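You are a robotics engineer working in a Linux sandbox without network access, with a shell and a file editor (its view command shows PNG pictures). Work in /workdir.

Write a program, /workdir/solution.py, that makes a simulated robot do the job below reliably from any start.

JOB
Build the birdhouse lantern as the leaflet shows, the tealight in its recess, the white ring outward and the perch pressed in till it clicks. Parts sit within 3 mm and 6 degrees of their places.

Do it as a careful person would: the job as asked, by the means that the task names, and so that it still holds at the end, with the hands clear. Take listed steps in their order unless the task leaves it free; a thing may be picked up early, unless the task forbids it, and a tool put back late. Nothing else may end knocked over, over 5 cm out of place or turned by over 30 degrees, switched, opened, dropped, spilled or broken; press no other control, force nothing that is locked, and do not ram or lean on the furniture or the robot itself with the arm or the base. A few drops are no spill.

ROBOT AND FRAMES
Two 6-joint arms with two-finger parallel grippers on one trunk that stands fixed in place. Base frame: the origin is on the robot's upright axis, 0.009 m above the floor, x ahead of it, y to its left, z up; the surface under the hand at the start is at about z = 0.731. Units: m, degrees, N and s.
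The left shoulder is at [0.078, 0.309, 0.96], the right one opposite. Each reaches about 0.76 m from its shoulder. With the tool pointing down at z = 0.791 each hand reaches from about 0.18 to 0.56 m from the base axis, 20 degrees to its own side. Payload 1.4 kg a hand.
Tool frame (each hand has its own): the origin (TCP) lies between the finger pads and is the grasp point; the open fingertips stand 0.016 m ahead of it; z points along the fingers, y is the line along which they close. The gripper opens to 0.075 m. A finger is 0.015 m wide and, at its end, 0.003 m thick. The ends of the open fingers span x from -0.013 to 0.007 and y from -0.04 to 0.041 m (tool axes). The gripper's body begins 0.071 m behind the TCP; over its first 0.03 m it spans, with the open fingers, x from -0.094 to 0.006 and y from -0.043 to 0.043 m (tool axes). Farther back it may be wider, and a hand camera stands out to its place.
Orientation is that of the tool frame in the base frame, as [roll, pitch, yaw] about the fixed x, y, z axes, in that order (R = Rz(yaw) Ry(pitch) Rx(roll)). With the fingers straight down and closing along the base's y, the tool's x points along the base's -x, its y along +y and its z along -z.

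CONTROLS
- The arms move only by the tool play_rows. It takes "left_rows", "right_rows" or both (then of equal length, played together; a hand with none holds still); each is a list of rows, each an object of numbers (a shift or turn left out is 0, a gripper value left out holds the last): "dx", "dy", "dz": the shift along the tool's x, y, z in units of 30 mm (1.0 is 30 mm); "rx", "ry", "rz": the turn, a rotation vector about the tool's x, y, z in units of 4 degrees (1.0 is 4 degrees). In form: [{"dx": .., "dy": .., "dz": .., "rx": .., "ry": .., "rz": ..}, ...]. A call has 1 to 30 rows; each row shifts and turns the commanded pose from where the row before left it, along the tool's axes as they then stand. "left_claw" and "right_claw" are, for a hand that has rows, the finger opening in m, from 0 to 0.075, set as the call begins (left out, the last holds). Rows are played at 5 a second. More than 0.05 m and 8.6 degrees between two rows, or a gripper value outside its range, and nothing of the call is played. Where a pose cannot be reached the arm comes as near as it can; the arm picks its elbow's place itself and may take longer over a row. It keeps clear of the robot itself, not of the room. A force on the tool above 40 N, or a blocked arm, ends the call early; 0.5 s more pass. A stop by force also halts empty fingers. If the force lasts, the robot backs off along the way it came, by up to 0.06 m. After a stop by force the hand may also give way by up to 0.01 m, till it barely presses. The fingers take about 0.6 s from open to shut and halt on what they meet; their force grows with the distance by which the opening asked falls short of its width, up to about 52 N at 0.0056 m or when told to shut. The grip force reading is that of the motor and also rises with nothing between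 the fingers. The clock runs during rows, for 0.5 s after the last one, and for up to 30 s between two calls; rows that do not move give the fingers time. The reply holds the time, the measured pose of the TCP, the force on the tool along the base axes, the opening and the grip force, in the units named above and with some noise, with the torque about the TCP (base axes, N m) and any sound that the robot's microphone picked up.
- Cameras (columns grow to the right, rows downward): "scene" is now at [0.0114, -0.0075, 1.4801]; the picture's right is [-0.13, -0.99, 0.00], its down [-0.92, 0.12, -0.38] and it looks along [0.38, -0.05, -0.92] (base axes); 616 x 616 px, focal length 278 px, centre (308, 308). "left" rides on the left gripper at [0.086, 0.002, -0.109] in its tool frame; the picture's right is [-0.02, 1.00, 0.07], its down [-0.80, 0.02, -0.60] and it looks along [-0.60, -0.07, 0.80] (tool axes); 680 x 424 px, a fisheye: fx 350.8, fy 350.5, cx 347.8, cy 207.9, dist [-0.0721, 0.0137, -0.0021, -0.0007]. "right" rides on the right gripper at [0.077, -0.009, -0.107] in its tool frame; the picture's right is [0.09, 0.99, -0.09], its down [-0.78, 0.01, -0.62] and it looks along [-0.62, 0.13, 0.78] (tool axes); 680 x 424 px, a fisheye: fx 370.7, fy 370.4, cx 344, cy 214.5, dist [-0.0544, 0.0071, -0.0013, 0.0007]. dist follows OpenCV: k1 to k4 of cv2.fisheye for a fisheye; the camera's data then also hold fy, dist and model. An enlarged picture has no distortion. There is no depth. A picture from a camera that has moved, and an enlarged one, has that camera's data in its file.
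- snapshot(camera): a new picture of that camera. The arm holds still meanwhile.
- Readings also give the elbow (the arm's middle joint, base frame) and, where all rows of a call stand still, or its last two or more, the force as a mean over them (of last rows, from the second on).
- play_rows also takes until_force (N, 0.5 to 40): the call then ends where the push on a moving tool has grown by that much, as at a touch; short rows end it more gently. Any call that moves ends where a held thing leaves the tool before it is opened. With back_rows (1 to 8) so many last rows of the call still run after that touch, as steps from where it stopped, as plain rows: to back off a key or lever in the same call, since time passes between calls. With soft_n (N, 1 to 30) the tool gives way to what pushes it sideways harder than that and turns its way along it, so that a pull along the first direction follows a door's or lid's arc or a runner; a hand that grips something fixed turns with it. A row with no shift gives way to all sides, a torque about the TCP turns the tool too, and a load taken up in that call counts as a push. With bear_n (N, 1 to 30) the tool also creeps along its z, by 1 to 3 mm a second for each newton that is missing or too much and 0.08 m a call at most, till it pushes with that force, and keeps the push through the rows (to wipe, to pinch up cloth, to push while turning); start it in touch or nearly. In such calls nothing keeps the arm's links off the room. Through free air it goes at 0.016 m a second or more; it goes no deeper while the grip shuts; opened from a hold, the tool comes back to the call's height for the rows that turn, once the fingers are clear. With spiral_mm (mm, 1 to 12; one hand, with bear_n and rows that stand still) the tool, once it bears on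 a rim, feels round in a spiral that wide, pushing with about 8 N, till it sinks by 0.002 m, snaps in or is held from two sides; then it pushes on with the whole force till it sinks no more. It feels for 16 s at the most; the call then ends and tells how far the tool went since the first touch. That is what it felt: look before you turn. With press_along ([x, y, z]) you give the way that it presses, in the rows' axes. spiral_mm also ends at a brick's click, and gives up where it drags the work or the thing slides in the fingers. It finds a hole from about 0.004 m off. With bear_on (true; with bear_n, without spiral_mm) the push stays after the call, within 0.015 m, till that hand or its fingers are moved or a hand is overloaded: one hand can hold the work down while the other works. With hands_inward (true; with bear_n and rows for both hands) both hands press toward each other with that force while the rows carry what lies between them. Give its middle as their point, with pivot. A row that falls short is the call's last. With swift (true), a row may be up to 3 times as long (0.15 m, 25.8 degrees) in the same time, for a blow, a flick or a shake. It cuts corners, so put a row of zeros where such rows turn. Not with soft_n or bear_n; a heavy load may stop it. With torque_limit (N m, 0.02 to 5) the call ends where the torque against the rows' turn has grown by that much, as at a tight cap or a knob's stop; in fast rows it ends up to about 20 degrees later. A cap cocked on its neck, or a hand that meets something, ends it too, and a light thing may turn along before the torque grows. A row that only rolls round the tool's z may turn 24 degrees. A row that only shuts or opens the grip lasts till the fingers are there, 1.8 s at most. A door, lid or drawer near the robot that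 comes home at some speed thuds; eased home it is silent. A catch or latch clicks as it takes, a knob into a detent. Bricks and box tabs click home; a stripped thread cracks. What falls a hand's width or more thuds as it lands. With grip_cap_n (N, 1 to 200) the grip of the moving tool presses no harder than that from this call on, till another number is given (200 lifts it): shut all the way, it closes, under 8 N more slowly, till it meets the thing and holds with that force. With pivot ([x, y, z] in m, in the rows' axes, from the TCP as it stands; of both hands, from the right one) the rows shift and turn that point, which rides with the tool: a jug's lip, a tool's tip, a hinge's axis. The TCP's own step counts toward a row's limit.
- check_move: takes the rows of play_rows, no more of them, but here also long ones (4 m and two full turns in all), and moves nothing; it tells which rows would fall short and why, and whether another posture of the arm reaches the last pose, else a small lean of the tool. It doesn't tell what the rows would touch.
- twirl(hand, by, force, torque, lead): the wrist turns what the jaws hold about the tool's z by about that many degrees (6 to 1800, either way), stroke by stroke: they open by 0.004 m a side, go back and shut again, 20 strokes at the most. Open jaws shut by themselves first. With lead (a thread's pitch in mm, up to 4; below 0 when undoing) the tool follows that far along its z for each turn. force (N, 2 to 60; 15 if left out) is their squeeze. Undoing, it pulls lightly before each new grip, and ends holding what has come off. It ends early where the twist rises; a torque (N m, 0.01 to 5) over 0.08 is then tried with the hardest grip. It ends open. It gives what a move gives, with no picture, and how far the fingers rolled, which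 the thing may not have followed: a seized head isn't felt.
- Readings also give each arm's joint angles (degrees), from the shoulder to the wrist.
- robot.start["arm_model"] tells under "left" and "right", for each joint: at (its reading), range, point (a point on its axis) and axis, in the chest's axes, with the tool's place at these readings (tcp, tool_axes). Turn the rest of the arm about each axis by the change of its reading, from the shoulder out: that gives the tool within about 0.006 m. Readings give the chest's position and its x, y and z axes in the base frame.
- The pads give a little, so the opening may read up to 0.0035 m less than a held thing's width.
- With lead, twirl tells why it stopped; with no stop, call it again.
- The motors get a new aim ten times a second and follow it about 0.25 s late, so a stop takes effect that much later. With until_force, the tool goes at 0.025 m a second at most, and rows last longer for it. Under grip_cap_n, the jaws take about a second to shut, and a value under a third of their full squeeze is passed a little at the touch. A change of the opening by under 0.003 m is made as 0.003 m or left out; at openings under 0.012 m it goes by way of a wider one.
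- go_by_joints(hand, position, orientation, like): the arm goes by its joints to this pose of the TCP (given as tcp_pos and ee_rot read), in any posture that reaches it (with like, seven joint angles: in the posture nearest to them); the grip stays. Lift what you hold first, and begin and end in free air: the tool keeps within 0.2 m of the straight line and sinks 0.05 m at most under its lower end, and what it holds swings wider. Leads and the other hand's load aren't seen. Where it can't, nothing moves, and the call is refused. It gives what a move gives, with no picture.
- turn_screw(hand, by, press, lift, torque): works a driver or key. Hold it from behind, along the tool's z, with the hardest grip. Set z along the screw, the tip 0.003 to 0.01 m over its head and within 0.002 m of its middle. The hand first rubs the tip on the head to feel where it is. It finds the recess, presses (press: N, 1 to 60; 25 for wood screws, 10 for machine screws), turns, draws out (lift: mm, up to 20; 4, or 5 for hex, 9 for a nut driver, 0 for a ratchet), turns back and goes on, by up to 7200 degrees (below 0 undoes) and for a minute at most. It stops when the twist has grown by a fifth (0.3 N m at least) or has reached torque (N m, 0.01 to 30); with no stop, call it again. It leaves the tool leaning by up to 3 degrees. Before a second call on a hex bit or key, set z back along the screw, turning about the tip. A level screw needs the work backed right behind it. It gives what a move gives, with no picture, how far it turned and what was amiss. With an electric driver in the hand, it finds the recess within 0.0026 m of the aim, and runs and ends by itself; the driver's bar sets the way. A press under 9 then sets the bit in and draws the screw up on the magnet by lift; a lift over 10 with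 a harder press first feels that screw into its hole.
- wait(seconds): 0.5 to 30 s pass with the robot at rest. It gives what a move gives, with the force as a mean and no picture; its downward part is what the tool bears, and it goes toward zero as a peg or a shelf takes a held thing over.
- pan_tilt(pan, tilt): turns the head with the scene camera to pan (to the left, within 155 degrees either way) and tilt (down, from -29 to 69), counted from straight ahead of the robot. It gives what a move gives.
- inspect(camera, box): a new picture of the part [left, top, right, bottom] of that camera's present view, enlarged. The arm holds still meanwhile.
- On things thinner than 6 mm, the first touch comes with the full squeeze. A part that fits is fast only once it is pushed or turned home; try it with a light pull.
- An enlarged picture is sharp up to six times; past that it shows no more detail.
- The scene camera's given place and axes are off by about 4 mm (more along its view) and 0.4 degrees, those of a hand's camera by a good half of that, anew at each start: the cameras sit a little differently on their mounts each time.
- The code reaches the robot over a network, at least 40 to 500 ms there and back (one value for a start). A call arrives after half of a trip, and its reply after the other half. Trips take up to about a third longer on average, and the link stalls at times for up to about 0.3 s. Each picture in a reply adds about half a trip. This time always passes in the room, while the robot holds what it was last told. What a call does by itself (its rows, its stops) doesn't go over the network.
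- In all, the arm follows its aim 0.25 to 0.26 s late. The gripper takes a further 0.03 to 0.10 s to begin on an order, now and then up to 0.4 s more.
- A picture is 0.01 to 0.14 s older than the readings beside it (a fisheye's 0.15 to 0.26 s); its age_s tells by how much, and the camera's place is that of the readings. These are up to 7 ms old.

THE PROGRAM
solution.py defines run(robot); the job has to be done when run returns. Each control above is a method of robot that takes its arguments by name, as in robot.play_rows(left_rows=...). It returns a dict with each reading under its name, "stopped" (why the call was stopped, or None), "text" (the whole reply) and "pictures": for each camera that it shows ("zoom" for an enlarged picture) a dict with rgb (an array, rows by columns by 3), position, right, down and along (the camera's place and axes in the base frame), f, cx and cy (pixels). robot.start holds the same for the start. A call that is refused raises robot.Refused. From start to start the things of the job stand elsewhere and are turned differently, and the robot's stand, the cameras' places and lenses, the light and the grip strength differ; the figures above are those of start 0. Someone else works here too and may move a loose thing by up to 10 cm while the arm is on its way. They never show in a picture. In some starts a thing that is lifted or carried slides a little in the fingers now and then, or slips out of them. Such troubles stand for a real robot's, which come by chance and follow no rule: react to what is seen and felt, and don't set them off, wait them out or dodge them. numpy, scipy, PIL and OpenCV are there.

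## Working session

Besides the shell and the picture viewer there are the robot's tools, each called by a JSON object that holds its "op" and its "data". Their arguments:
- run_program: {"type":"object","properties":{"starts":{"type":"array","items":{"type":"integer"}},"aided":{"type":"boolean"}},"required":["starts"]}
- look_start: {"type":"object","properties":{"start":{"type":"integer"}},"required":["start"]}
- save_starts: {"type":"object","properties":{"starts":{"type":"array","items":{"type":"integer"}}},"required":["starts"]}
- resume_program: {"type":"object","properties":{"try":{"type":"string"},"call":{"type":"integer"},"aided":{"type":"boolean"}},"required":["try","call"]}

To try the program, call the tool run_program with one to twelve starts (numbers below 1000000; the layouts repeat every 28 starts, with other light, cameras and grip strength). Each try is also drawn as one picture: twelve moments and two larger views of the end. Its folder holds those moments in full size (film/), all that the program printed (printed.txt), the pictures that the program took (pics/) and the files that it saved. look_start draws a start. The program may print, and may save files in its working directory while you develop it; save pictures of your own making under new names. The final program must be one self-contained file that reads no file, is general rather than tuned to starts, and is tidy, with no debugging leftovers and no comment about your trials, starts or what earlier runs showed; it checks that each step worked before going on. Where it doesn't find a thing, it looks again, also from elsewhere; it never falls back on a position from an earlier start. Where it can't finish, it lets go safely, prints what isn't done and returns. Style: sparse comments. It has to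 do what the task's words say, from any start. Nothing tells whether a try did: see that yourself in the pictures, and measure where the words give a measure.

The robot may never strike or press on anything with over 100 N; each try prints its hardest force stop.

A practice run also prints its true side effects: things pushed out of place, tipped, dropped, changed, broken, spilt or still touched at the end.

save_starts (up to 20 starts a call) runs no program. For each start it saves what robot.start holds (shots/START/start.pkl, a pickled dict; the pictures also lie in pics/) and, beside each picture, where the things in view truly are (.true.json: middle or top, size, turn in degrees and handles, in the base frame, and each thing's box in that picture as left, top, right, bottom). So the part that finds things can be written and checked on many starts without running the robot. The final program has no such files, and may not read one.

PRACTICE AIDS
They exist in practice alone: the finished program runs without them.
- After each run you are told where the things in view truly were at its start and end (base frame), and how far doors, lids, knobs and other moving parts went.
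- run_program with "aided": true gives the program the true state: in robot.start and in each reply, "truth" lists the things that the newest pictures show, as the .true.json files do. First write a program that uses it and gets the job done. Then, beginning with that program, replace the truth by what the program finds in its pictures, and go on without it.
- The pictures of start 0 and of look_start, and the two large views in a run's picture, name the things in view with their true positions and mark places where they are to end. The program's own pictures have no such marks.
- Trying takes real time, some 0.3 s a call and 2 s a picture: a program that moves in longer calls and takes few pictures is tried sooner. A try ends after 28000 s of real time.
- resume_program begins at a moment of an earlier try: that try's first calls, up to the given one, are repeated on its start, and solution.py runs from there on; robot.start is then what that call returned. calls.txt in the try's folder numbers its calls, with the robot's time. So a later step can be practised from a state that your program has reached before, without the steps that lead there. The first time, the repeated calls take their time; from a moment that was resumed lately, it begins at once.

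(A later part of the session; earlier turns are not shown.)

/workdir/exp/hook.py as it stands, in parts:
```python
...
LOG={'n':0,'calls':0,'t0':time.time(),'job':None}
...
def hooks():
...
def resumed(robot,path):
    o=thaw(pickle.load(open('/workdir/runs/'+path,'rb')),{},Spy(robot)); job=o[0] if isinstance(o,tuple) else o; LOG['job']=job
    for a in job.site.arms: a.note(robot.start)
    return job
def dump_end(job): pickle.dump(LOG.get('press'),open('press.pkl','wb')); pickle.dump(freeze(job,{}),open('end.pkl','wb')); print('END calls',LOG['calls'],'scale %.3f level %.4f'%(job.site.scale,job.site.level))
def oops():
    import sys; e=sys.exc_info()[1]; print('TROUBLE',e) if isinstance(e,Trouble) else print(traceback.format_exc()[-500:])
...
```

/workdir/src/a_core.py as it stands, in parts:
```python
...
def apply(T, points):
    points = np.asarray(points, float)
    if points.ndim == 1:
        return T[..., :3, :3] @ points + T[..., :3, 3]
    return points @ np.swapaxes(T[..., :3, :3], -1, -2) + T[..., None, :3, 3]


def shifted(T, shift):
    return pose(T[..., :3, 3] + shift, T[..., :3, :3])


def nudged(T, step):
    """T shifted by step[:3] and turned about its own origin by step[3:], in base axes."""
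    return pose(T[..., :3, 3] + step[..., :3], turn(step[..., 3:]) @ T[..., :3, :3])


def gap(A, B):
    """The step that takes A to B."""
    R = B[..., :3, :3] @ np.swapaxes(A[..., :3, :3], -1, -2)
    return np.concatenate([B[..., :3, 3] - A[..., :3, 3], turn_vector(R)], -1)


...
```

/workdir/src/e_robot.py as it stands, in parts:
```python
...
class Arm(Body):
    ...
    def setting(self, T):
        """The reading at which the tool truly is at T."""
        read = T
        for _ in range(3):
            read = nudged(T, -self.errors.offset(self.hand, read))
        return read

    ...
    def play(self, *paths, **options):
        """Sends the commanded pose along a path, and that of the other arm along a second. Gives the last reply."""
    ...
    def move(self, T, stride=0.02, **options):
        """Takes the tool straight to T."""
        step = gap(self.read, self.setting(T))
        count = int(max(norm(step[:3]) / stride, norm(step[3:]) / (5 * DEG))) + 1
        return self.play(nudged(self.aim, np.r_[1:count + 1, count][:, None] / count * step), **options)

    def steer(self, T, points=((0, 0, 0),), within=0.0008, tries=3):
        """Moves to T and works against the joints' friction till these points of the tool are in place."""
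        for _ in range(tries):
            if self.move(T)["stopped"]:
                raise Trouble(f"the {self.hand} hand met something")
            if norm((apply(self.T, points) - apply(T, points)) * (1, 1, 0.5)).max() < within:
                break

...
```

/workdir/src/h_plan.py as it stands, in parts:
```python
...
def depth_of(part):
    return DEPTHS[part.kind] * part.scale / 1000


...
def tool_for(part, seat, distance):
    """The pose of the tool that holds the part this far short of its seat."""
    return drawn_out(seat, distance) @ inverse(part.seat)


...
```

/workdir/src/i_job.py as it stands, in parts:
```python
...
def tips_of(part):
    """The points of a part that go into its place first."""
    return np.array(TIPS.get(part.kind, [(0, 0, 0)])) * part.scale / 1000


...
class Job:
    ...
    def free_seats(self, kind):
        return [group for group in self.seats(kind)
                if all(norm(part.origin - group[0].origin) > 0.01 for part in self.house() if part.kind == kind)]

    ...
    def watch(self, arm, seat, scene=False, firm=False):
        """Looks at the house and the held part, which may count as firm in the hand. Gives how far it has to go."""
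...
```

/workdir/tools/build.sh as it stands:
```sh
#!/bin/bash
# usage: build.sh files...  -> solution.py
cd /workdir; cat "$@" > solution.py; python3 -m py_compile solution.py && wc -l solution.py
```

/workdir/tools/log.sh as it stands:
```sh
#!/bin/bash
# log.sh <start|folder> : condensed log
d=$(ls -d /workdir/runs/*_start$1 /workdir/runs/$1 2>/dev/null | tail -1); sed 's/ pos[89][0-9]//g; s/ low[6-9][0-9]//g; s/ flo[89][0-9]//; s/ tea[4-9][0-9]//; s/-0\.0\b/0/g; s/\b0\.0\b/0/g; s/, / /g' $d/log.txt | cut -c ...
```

View /workdir/tmp/a.png

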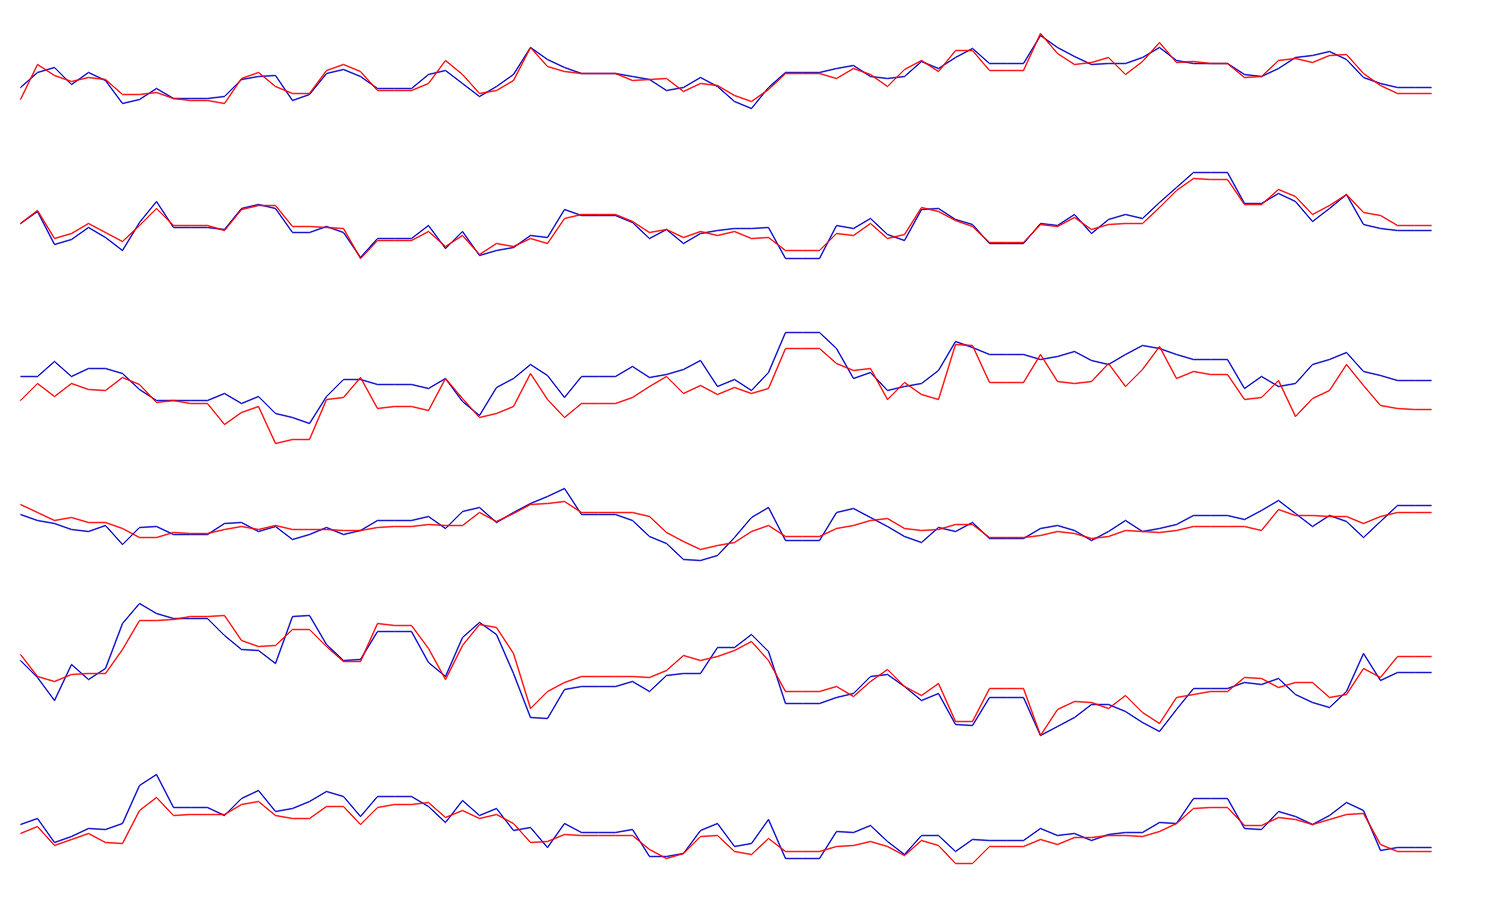

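```bash
cd /workdir && cat > exp/t2.py <<'EOF'

def trial(job,a,seat,style):
    p=a.load; tips=apply(p.seat,tips_of(p)); depth=depth_of(seat)
    def left(): return (apply(p.T,tips_of(p))-apply(seat.T,tips_of(p))).mean(0)*1000-Z*depth*1000
    a.steer(tool_for(p,seat,depth+0.005),tips); job.watch(a,seat)
    if style==0:
        a.steer(tool_for(p,seat,depth+0.0015),tips,0.0003,6); b=left()
        a.move(tool_for(p,seat,depth-0.007),0.0012,until_force=7)
    else:
        T=tool_for(p,seat,depth+0.003); leads=[]
        for k in range(3):
            leads.append(gap(a.read,a.aim)); A=nudged(a.setting(T),np.mean(leads,0)); a.play([A,A])
        leads.append(gap(a.read,a.aim)); A=nudged(a.setting(T),np.mean(leads,0)); b=left()
        k=np.arange(28); r=(0,0,0.0015,0.003)[style]*np.sin(k*0.9)*np.clip((k-4)/12,0,1)*(k<24)
        z=-np.interp(k,[0,3,23,27],[0.0005,0.0025,0.006,0.01])
        a.play(shifted(A,np.c_[r*np.cos(k*0.33),r*np.sin(k*0.33),z]),until_force=10)
    e=left(); print('T',style,b.round(1),e.round(1)); a.move(shifted(a.T,Z*(0.004-e[2]/1000)),0.004)
def run(robot):
    hooks(); job=resumed(robot,'035_start8/look050.pkl'); LOG['calls']=280; a,b=job.site.arms
    try:
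        seat=job.free_seats('post')[0][0]; job.watch(a,seat,True)
        for k in range(32): trial(job,a,seat,k%4)
    except Exception: oops()
    dump_end(job)
EOF
tools/build.sh src/*.py exp/hook.py exp/t2.py
```

```text
2016 solution.py
```

{"op": "resume_program", "data": {"try": "035_start8", "call": 280}}

```text
start 8: the program ran to its end; ended at 839 s after 332 calls; force stops 0; side effects: bh post0 is still touched; picture: runs/037_start8/film.png
truly, at the start (base frame, m): birdhouse floor middle [0.474, -0.013, 0.739], turned 169.0 degrees; corner post middle [0.572, 0.253, 0.78], turned -15.0 degrees; corner post middle [0.634, 0.231, 0.78], turned 161.0 degrees; corner post middle [0.552, 0.197, 0.78], turned 70.0 degrees; corner post middle [0.613, 0.175, 0.78], turned 160.0 degrees; entrance wall middle [0.514, -0.189, 0.797], turned -102.0 degrees; low wall middle [0.452, -0.175, 0.775], turned 78.0 degrees; low wall middle [0.428, -0.282, 0.775], turned 78.0 degrees; gable wall middle [0.49, -0.296, 0.797], turned -102.0 degrees; roof middle [0.436, 0.208, 0.768], turned 66.0 degrees; wooden bird middle [0.313, 0.257, 0.755], turned -144.0 degrees; battery tealight middle [0.244, -0.146, 0.749], turned 129.0 degrees; perch middle [0.383, -0.174, 0.738], turned -108.0 degrees; warp roller middle [0.365, 0.462, 0.747], turned -5.0 degrees; bead cup middle [0.433, 0.61, 0.742], turned -150.0 degrees; warp roller middle [0.483, 0.375, 0.747], turned -18.0 degrees
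truly, at the end (base frame, m): birdhouse floor middle [0.474, -0.013, 0.739], turned 168.0 degrees; corner post middle [0.517, -0.067, 0.795], turned -102.0 degrees; corner post middle [0.417, -0.044, 0.78], turned 171.0 degrees; corner post middle [0.53, 0.017, 0.78], turned -12.0 degrees; corner post middle [0.434, 0.037, 0.78], turned 78.0 degrees; entrance wall middle [0.514, -0.189, 0.797], turned -102.0 degrees; low wall middle [0.452, -0.175, 0.775], turned 78.0 degrees; low wall middle [0.428, -0.282, 0.775], turned 78.0 degrees; gable wall middle [0.49, -0.296, 0.797], turned -102.0 degrees; roof middle [0.436, 0.208, 0.768], turned 66.0 degrees; wooden bird middle [0.313, 0.257, 0.755], turned -144.0 degrees; battery tealight middle [0.473, -0.014, 0.76], turned -65.0 degrees; perch middle [0.383, -0.174, 0.738], turned -108.0 degrees; leaflet middle [0.724, -0.001, 0.868], turned -105.0 degrees; wall rack middle [0.473, -0.236, 0.74], turned -102.0 degrees; post rack middle [0.576, 0.169, 0.739], turned -109.0 degrees
```

```bash
cd /workdir && tools/log.sh 8 | grep "^T" | sort -s -k2,2; tools/log.sh 8 | grep -o "stopped in row [0-9]*" | awk '{printf "%s ",$4}'
```

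```text
T 0 [-1.5  1.1  0.6] [-0.5  0.1  0. ]
T 0 [-0.3  0.2  0.4] [ 0.3  0.1 -4.7]
T 0 [-0.1  0.   1.1] [-0.4 -0.4  0.3]
T 0 [-0.4  0.5  1.5] [ 0.   0.4 -5.1]
T 0 [-1.2  0.3  0.1] [-0.3 -0.1 -1.2]
T 0 [ 0.2 -0.6  3.5] [-1.  -0.7  0.1]
T 0 [-0.9  0.2  0.7] [-0.7 -1.  -1.1]
T 0 [ 0.9 -1.5  3.2] [ 0.3 -1.2 -0.1]
T 1 [-0.5  1.   0.1] [-0.3  0.1 -5.2]
T 1 [-1.   0.2  2.6] [ 0.2 -1.6 -0.9]
T 1 [0.6 0.  2. ] [-0.6 -0.6 -2.3]
T 1 [1.5 0.1 5. ] [-2.  -1.5  0.3]
T 1 [0.7 0.2 3.7] [-0.6 -1.3 -1.3]
T 1 [1.  0.3 3.6] [-0.5 -0.1 -2.4]
T 1 [-0.6  1.   0.5] [ 0.6 -0.9 -1.6]
T 1 [-0.5  0.   2.6] [-0.3 -2.6 -1.4]
T 2 [-1.   0.1  3.8] [-0.1 -0.4 -2.4]
T 2 [-1.4  1.   1.1] [ 0.2  0.2 -3.9]
T 2 [0.4 1.3 1.8] [ 1.4 -1.5 -1.6]
T 2 [-0.8  0.4  2.2] [ 0.2  0.6 -8.2]
T 2 [ 2.1 -1.   5. ] [ 1.4 -1.5 -1.2]
T 2 [-0.5  0.3  2.6] [ 0.6 -1.  -1.5]
T 2 [1.5 0.3 4.1] [ 1.  -0.7 -1.6]
T 2 [0.8 0.8 3.4] [ 0.6 -0.1 -1.2]
T 3 [ 2.8 -0.1  5.1] [-0.4 -1.6 -1.9]
T 3 [0.1 0.7 3.3] [ 0.7 -1.8 -0.1]
T 3 [ 1.3 -0.4  4.4] [ 0.5 -0.5 -1.4]
T 3 [-0.2 -0.8  4.2] [-0.4 -0.9 -4.9]
T 3 [-0.5  0.2  3.4] [ 0.2 -3.7  0.3]
T 3 [ 0.8 -0.1  3.1] [-1.  -2.2 -1.3]
T 3 [ 2.1 -1.2  5. ] [ 2.1 -2.  -1.5]
T 3 [-0.1  0.4  1.6] [ 4.  -2.3  1. ]
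4 6 18 2 18 9 28 5 28 5 7 6 28 19 
```

```bash
cd /workdir && wc -l src/*.py exp/hook.py && cat src/a_core.py src/e_robot.py
```

```text
   260 src/a_core.py
   142 src/b_shape.py
    74 src/c_kit.py
   204 src/d_fit.py
   197 src/e_robot.py
   219 src/f_find.py
   175 src/g_site.py
   328 src/h_plan.py
   313 src/i_job.py
    80 exp/hook.py
  1992 total
"""Builds the birdhouse lantern: tealight, posts, walls, perch, roof and bird."""
import dataclasses
import functools
import itertools

import cv2
import numpy as np
from numpy.lib.stride_tricks import sliding_window_view
from scipy.linalg import block_diag
from scipy.spatial import KDTree
from scipy.spatial.transform import Rotation

HANDS = ("left", "right")
SIDE = {"left": 1.0, "right": -1.0}
X, Y, Z = np.eye(3)
DEG = np.pi / 180


class Trouble(Exception):
    """A step did not work."""


# ---------------------------------------------------------------- poses

def unit(v):
    v = np.asarray(v, float)
    return v / np.maximum(norm(v), 1e-12)[..., None]


def turn(vector):
    return Rotation.from_rotvec(np.array(vector, float)).as_matrix()


def turn_vector(R):
    return Rotation.from_matrix(np.array(R)).as_rotvec()


def pose(p=(0, 0, 0), R=np.eye(3)):
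    p, R = np.asarray(p, float), np.asarray(R, float)
    T = np.zeros(np.broadcast_shapes(p.shape[:-1], R.shape[:-2]) + (4, 4))
    T[..., :3, :3], T[..., :3, 3], T[..., 3, 3] = R, p, 1
    return T


def upright(p, yaw):
    return pose(p, turn(Z * yaw))


def inverse(T):
    R = np.swapaxes(T[..., :3, :3], -1, -2)
    return pose(-(R @ T[..., :3, 3:])[..., 0], R)


def apply(T, points):
    points = np.asarray(points, float)
    if points.ndim == 1:
        return T[..., :3, :3] @ points + T[..., :3, 3]
    return points @ np.swapaxes(T[..., :3, :3], -1, -2) + T[..., None, :3, 3]


def shifted(T, shift):
    return pose(T[..., :3, 3] + shift, T[..., :3, :3])


def nudged(T, step):
    """T shifted by step[:3] and turned about its own origin by step[3:], in base axes."""
    return pose(T[..., :3, 3] + step[..., :3], turn(step[..., 3:]) @ T[..., :3, :3])


def gap(A, B):
    """The step that takes A to B."""
    R = B[..., :3, :3] @ np.swapaxes(A[..., :3, :3], -1, -2)
    return np.concatenate([B[..., :3, 3] - A[..., :3, 3], turn_vector(R)], -1)


def yaw_of(T):
    return np.arctan2(T[1, 0], T[0, 0])


def lean_of(T):
    return np.arccos(np.clip(T[..., 2, 2], -1, 1))


def wrap(angle, period=2 * np.pi):
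    return (angle + period / 2) % period - period / 2


def norm(v):
    return np.sqrt(np.einsum("...i,...i", v, v))


def grid(*axes):
    return np.stack(np.meshgrid(*axes, indexing="ij"), -1).reshape(-1, len(axes))


class Body:
    """Something with a pose. It may ride on another body."""

    def __init__(self, seat, parent=None):
        self.seat, self.parent = seat, parent

    @property
    def T(self):
        return self.parent.T @ self.seat if self.parent else self.seat

    @property
    def origin(self):
        return self.T[:3, 3]

    @property
    def chain(self):
        return [self] + (self.parent.chain if self.parent else [])

    def put(self, T):
        self.seat = inverse(self.parent.T) @ T if self.parent else T

    def ride(self, parent):
        T, self.parent = self.T, parent
        self.put(T)

    def doubt(self, sigmas, frame=None):
        """The covariance of a step of this body, from spreads (mm, degrees) along a frame's axes."""
        frame = self.T if frame is None else frame
        M = np.kron(np.eye(2), frame[:3, :3])
        M[:3, 3:] = np.cross(frame[:3, :3].T, self.origin - frame[:3, 3]).T
        M = M * np.maximum(sigmas, 0.003) * np.repeat([0.001, DEG], 3)
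        return M @ M.T


# ---------------------------------------------------------------- arm kinematics

DOWN = np.diag([-1.0, 1.0, -1.0])
UPPER_ARM, FOREARM, FOREARM_BEND = 0.264, np.hypot(0.245, 0.06), np.arctan2(0.245, 0.06)
SHOULDER_OUT, WRIST_LINK = 0.02, 0.074
WRIST_TO_TCP = np.array([0.044, 0, 0.1663])
JOINT_LOW = np.array([-100, -88, -88, -178, -88, -118]) * DEG
JOINT_HIGH = np.array([100, 118, 85, -2, 88, 118]) * DEG
JOINT_STIFFNESS = np.array([280, 280, 200, 12, 12, 10])


def arm_base(hand):
    return np.array([0.06, 0.3 * SIDE[hand], 0.96])


def joints_of(hand, T):
    """Joint angles for tool poses T, and how far the elbow is from stretching out (m)."""
    R = T[..., :3, :3]
    w = T[..., :3, 3] - R @ WRIST_TO_TCP - arm_base(hand)
    swing = np.arctan2(w[..., 1], w[..., 0])
    c, s = np.cos(swing)[..., None], np.sin(swing)[..., None]
    M = R @ DOWN
    out, across = c * M[..., 0, :] + s * M[..., 1, :], c * M[..., 1, :] - s * M[..., 0, :]
    pitch = np.arctan2(out[..., 2], M[..., 2, 2])
    side = -np.arcsin(np.clip(across[..., 2], -1, 1))
    roll = np.arctan2(across[..., 0], across[..., 1])
    r = np.hypot(w[..., 0], w[..., 1]) + WRIST_LINK * np.sin(pitch) - SHOULDER_OUT
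    h = w[..., 2] + WRIST_LINK * np.cos(pitch)
    d = np.hypot(r, h)
    bend = np.arccos(np.clip((d * d - UPPER_ARM ** 2 - FOREARM ** 2) / (2 * UPPER_ARM * FOREARM), -1, 1))
    lift = np.arctan2(r, h) - np.arctan2(FOREARM * np.sin(bend), UPPER_ARM + FOREARM * np.cos(bend))
    elbow = bend - FOREARM_BEND
    q = np.stack([swing, lift, elbow, wrap(pitch - lift - elbow), side, roll], -1)
    return q, UPPER_ARM + FOREARM - d


def arm_points(hand, q):
    """Shoulder, elbow and both wrist joints for joint angles q."""
    out = np.stack([np.cos(q[..., 0]), np.sin(q[..., 0]), 0 * q[..., 0]], -1)
    points = [arm_base(hand) + SHOULDER_OUT * out]
    angles = (q[..., 1], q[..., 1] + q[..., 2] + FOREARM_BEND, q[..., 1:4].sum(-1) + np.pi)
    for length, a in zip((UPPER_ARM, FOREARM, WRIST_LINK), angles):
        points.append(points[-1] + length * (np.sin(a)[..., None] * out + np.cos(a)[..., None] * Z))
    return np.stack(points, -2)


def tool_at(hand, q):
    angles = np.stack([q[..., 0], q[..., 1:4].sum(-1), q[..., 4]], -1)
    R = Rotation.from_euler("ZYX", angles).as_matrix() @ turn(q[..., 5:] * Z) @ DOWN
    return pose(arm_points(hand, q)[..., 3, :] + R @ WRIST_TO_TCP, R)


def joint_axes(hand, T):
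    """A point on each joint's axis and that axis, with the tool at T."""
    q = joints_of(hand, T)[0]
    shoulder, elbow, wrist, knuckle = arm_points(hand, q)
    across = turn(Z * q[0]) @ Y
    side = turn(Z * q[0]) @ turn(Y * q[1:4].sum()) @ X
    return (np.array([arm_base(hand), shoulder, elbow, wrist, knuckle, knuckle]),
            np.array([Z, across, across, across, side, -T[:3, 2]]))


def lead_for(hand, T, force):
    """The step by which the command has to lead the tool at T for it to push with that force."""
    points, axes = joint_axes(hand, T)
    moves = np.c_[np.cross(axes, T[:3, 3] - points), axes]
    return (moves[:, :3] @ force / JOINT_STIFFNESS) @ moves


def joint_room(hand, T):
    """How far the poses T are inside the arm's range, as an angle; below 0 where out of reach."""
    q, slack = joints_of(hand, T)
    room = np.minimum(q - JOINT_LOW, JOINT_HIGH - q).min(-1)
    return np.minimum(room, (slack - 0.002) * 8)


# ---------------------------------------------------------------- cameras

OPPONENT = np.array([[0.33, 0.34, 0.33], [0.9, -0.9, 0], [0.45, 0.45, -0.9]], np.float32).T


class View(Body):
    """A picture with its lens and the pose of its camera."""

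    def __init__(self, rgb, seat, f, centre, dist=None, parent=None):
        super().__init__(seat, parent)
        self.rgb, self.f, self.centre, self.dist = rgb, np.ones(2) * f, np.asarray(centre, float), dist
        self.size = np.array(rgb.shape[1::-1])
        self.colours = cv2.GaussianBlur(rgb.astype(np.float32), (0, 0), 0.6) @ OPPONENT

    @classmethod
    def of(cls, picture):
        axes = np.column_stack([picture["right"], picture["down"], picture["along"]])
        return cls(np.ascontiguousarray(picture["rgb"], np.uint8), pose(picture["position"], turn(turn_vector(axes))),
                   (picture["f"], picture.get("fy", picture["f"])), (picture["cx"] - 0.5, picture["cy"] - 0.5),
                   picture["dist"] if picture.get("model") == "fisheye" else None)

    def shrunk(self, factor):
        rgb = cv2.resize(self.rgb, None, fx=factor, fy=factor, interpolation=cv2.INTER_AREA)
        return View(rgb, np.eye(4), self.f * factor, (self.centre + 0.5) * factor - 0.5, self.dist, self)

    def project(self, points):
        local = apply(inverse(self.T), points)
        flat = local[..., :2] / np.maximum(local[..., 2:], 1e-4)
        if self.dist is not None:
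            r = np.maximum(norm(flat), 1e-9)
            a = np.arctan(r)
            flat = flat * (a * np.polyval([*self.dist[::-1], 1], a * a) / r)[..., None]
        return flat * self.f + self.centre

    def rays(self, uv):
        flat = (np.asarray(uv, float) - self.centre) / self.f
        if self.dist is not None:
            a = r = np.maximum(norm(flat), 1e-9)
            for _ in range(8):
                a = r / np.polyval([*self.dist[::-1], 1], a * a)
            flat = flat * (np.tan(np.minimum(a, 1.5)) / r)[..., None]
        return unit(np.concatenate([flat, np.ones_like(flat[..., :1])], -1)) @ self.T[:3, :3].T

    def on_level(self, uv, z):
        rays = self.rays(uv)
        return self.origin + rays * ((z - self.origin[2]) / rays[..., 2])[..., None]

    def sees(self, points, margin=0):
        uv = self.project(points)
        ahead = unit(points - self.origin) @ self.T[:3, 2] > 0.55
        return np.all((uv >= margin) & (uv <= self.size - 1 - margin), -1) & ahead

    def density(self, point):
        """Pixels to the metre at that point."""
        return self.f[0] / norm(point - self.origin)


# ---------------------------------------------------------------- the robot

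WIDE_OPEN, FINGERTIP = 0.075, 0.016
HAND_MASS_AT = np.array([-0.03, 0, -0.11])
# sections through a finger: z, how far it reaches along x, its thickness, and a margin (mm)
FINGER_RIBS = [(16, -5, 3, 0.5), (8, -14, 4, 0.5), (0, -22, 6, 1), (-10, -33, 8, 2), (-20, -44, 13, 2.5), (-30, -57, 18, 3),
               (-42, -86, 24, 3), (-58, -92, 26, 3)]
FINGER_BALLS = [(x, side * y, z, margin) for z, end, back, margin in FINGER_RIBS
                for x in np.linspace(end, 6, 2 + (6 - end) // 24) for side in (1, -1) for y in (0.5, back)]
FINGER_BALLS += [(x, side * y, z, margin) for a, b in zip(FINGER_RIBS, FINGER_RIBS[1:])
                 for z, end, back, margin in np.linspace(a, b, 2 + int(norm(np.subtract(a, b)[:2]) / (4 + 2 * a[3])))[1:-1]
                 for x, y in ((end, 0.5), (6, back)) for side in (1, -1)]
HAND_BALLS = np.array(FINGER_BALLS + [(x, y, -73, 15) for x in (-82, -56, -32, -6) for y in (-32, 0, 32)]
                      + [(-44, 0, z, 31) for z in (-100, -125, -150, -170)] + [(-78, 0, -96, 21), (90, -3, -120, 27)]
                      + [(x, 0, -120, 9) for x in (-5, 12, 29, 46, 63)]) / 1000


def hand_balls(opening):
    """Middles and radii of balls that cover a hand, in its tool frame."""
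    middles, count = HAND_BALLS[:, :3].copy(), len(FINGER_BALLS)
    middles[:count, 1] += np.sign(middles[:count, 1]) * opening / 2
    return middles, HAND_BALLS[:, 3]


def hand_parts(opening, tool=None):
    return [Part(kind, pose(Y * side * opening / 2), 1.0, tool) for kind, side in (("finger", 1), ("thumb", -1), ("palm", 0))]


def limb_balls(hand, T):
    """Middles and radii of balls that cover an arm from its shoulder to its wrist."""
    q = joints_of(hand, T)[0]
    shoulder, elbow, wrist, knuckle = np.moveaxis(arm_points(hand, q), -2, 0)
    across = np.stack([-np.sin(q[..., 0]), np.cos(q[..., 0]), 0 * q[..., 0]], -1)
    motor = np.cross(across, unit(wrist - knuckle))
    crook = elbow + 0.06 * np.cross(unit(wrist - elbow), across)
    middles = [a + (b - a) * t for a, b in ((shoulder, elbow), (crook, wrist)) for t in np.linspace(0, 1, 7)]
    middles += [knuckle + 0.06 * motor, (wrist + knuckle) / 2 + 0.05 * motor]
    return np.stack(middles, -2), np.array([0.048] * 9 + [0.04] * 5 + [0.04, 0.034])


class Errors:
    """A running estimate of how far the tools truly are from their readings.

    Shared by the arms: shift, yaw and scale of the scene camera's world. For each arm: joint offsets, play and
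    sag under gravity, and a remainder that holds only near the posture of the last look.
    """

    SHARED = [0.007, 0.007, 0.006, 0.5 * DEG, 0.011]
    OWN = np.r_[np.array([0.5, 0.5, 0.5, 1.3, 1.3, 1.3, 0.35, 0.35, 0.35, 1, 1, 3, 3]) * DEG, np.ones(9)]

    def __init__(self, eye):
        self.eye, self.anchors = eye, {hand: np.zeros(6) for hand in HANDS}
        self.covariance = np.diag(np.r_[self.SHARED, self.OWN, self.OWN] ** 2)
        self.state = np.zeros(len(self.covariance))
        self.columns = dict(zip(HANDS, np.split(np.arange(5, len(self.state)), 2)))
        for columns in self.columns.values():
            self.state[columns[6:9]] = 0.9 * DEG

    def kinship(self, hand, read):
        return np.exp(-(norm(joints_of(hand, read)[0] - self.anchors[hand]) / 0.7) ** 2)

    def rates(self, hand, read):
        points, axes = joint_axes(hand, read)
        out = read[:3, 3] - self.eye
        joints = np.c_[np.cross(axes, read[:3, 3] - points), axes].T
        levers = (np.cross(apply(read, HAND_MASS_AT) - points, -Z) * axes).sum(1)
        loaded = np.tanh(levers[3:] / (0.02, 0.02, 0.008))
        remainder = np.c_[joints * np.r_[0.15, 0.1, 0.1, 0.8 - 0.6 * loaded ** 2] * DEG, np.eye(6, 3) * 5e-4]
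        J = np.zeros((6, len(self.state)))
        J[:3, :3], J[:, 3], J[:3, 4] = np.eye(3), np.r_[np.cross(Z, out), Z], out
        J[:, self.columns[hand]] = np.c_[joints, joints[:, 3:] * loaded, (joints * levers)[:, 1:5],
                                         remainder * self.kinship(hand, read)]
        return J

    def offset(self, hand, read):
        return self.rates(hand, read) @ self.state

    def expect(self, arms):
        """Moves on to a look from the arms' present postures and gives the joint doubt of their poses."""
        for arm in arms:
            kin, local = self.kinship(arm.hand, arm.read), self.columns[arm.hand][13:]
            self.state[local] *= kin
            self.covariance[local] *= kin
            self.covariance[:, local] *= kin
            self.covariance[local, local] += 1 - 0.7 * kin ** 2
            self.anchors[arm.hand] = joints_of(arm.hand, arm.read)[0]
        J = np.vstack([self.rates(arm.hand, arm.read) for arm in arms])
        return J @ self.covariance @ J.T

    def learn(self, arms, before, after):
        """Takes in the poses that a look gave the arms, and how it narrowed their doubt."""
        J = np.vstack([self.rates(arm.hand, arm.read) for arm in arms])
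        gain = self.covariance @ J.T @ np.linalg.inv(before)
        self.state += gain @ (np.concatenate([gap(arm.read, arm.T) for arm in arms]) - J @ self.state)
        narrowed = self.covariance - gain @ (before - after) @ gain.T
        self.covariance = (narrowed + narrowed.T) / 2

    def take_scale(self):
        """The factor by which the scene camera's world has to grow; it then counts as done."""
        factor, self.state[4] = 1 / (1 + self.state[4]), 0
        return factor


class Arm(Body):
    """One arm. Its pose is the true one of its tool, as far as that is known."""

    def __init__(self, hand, robot, errors):
        super().__init__(np.eye(4))
        self.hand, self.robot, self.errors = hand, robot, errors
        self.load = self.other = None
        self.note(robot.start)
        self.aim, self.mount = self.read, Body(np.eye(4), self)
        self.lens = self.mounted(robot.start["pictures"][hand])

    def note(self, reply):
        angles = reply[self.hand + "_ee_rot"]
        self.read = pose(reply[self.hand + "_tcp_pos"], Rotation.from_euler("xyz", angles, degrees=True).as_matrix())
        self.opening, self.force = reply[self.hand + "_grip_width"], np.array(reply[self.hand + "_wrist_force"])
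        self.reckon()

    def reckon(self):
        self.seat = nudged(self.read, self.errors.offset(self.hand, self.read))

    def setting(self, T):
        """The reading at which the tool truly is at T."""
        read = T
        for _ in range(3):
            read = nudged(T, -self.errors.offset(self.hand, read))
        return read

    def mounted(self, picture):
        view = View.of(picture)
        view.seat, view.parent = inverse(self.read) @ view.seat, self.mount
        return view

    def hides(self, points, eye):
        middles, radii = limb_balls(self.hand, self.T)
        rays = unit(points - eye)
        along = np.clip(rays @ (middles - eye).T, 0.03, norm(points - eye)[:, None])
        hidden = (norm(eye + along[..., None] * rays[:, None] - middles) < radii).any(1)
        for part in hand_parts(self.opening, self):
            hidden[~hidden] = part.hides(points[~hidden], eye + 0.02 * rays[~hidden])
        return hidden

    def distance(self, points):
        middles, radii = limb_balls(self.hand, self.T)
        limbs = (norm(points[..., None, :] - middles) - radii).min(-1)
        return np.min([limbs] + [part.distance(points) for part in hand_parts(self.opening, self)], 0)

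    def rows(self, aims):
        poses = np.array([self.aim, *aims])
        steps, self.aim = inverse(poses[:-1]) @ poses[1:], poses[-1]
        return [dict(zip(("dx", "dy", "dz", "rx", "ry", "rz"), map(float, row)))
                for row in np.c_[steps[:, :3, 3] / 0.03, turn_vector(steps[:, :3, :3]) / (4 * DEG)]]

    def play(self, *paths, **options):
        """Sends the commanded pose along a path, and that of the other arm along a second. Gives the last reply."""
        arms = (self, self.other)
        for first in range(0, len(paths[0]), 30):
            rows = {arm.hand + "_rows": arm.rows(path[first:first + 30]) for arm, path in zip(arms, paths)}
            reply = self.robot.play_rows(**rows, **options)
            cut = reply["stopped"] or "out of reach" in reply["text"]
            for arm in arms:
                arm.note(reply)
                if cut and arm.hand + "_rows" in rows:
                    arm.aim = arm.read
            for arm in arms:
                if arm.load and (arm.opening < 0.001 or arm is self and "left the tool" in str(reply["stopped"])):
                    part, arm.load = arm.load, None
                    part.lose()
                    raise Trouble(f"the {part.kind} slipped out of the fingers")
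            if cut:
                break
        return reply

    def move(self, T, stride=0.02, **options):
        """Takes the tool straight to T."""
        step = gap(self.read, self.setting(T))
        count = int(max(norm(step[:3]) / stride, norm(step[3:]) / (5 * DEG))) + 1
        return self.play(nudged(self.aim, np.r_[1:count + 1, count][:, None] / count * step), **options)

    def steer(self, T, points=((0, 0, 0),), within=0.0008, tries=3):
        """Moves to T and works against the joints' friction till these points of the tool are in place."""
        for _ in range(tries):
            if self.move(T)["stopped"]:
                raise Trouble(f"the {self.hand} hand met something")
            if norm((apply(self.T, points) - apply(T, points)) * (1, 1, 0.5)).max() < within:
                break

    def ease(self, *ways):
        """Rocks the tool a little along each of these directions."""
        self.play([shifted(self.aim, way * reach) for way in ways for reach in (0.002, -0.002, 0.0012, -0.0006, 0)])

    def grip(self, opening, force=200):
        return self.play([self.aim] * 2, **{self.hand + "_claw": float(np.clip(opening, 0, WIDE_OPEN))}, grip_cap_n=force)
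```

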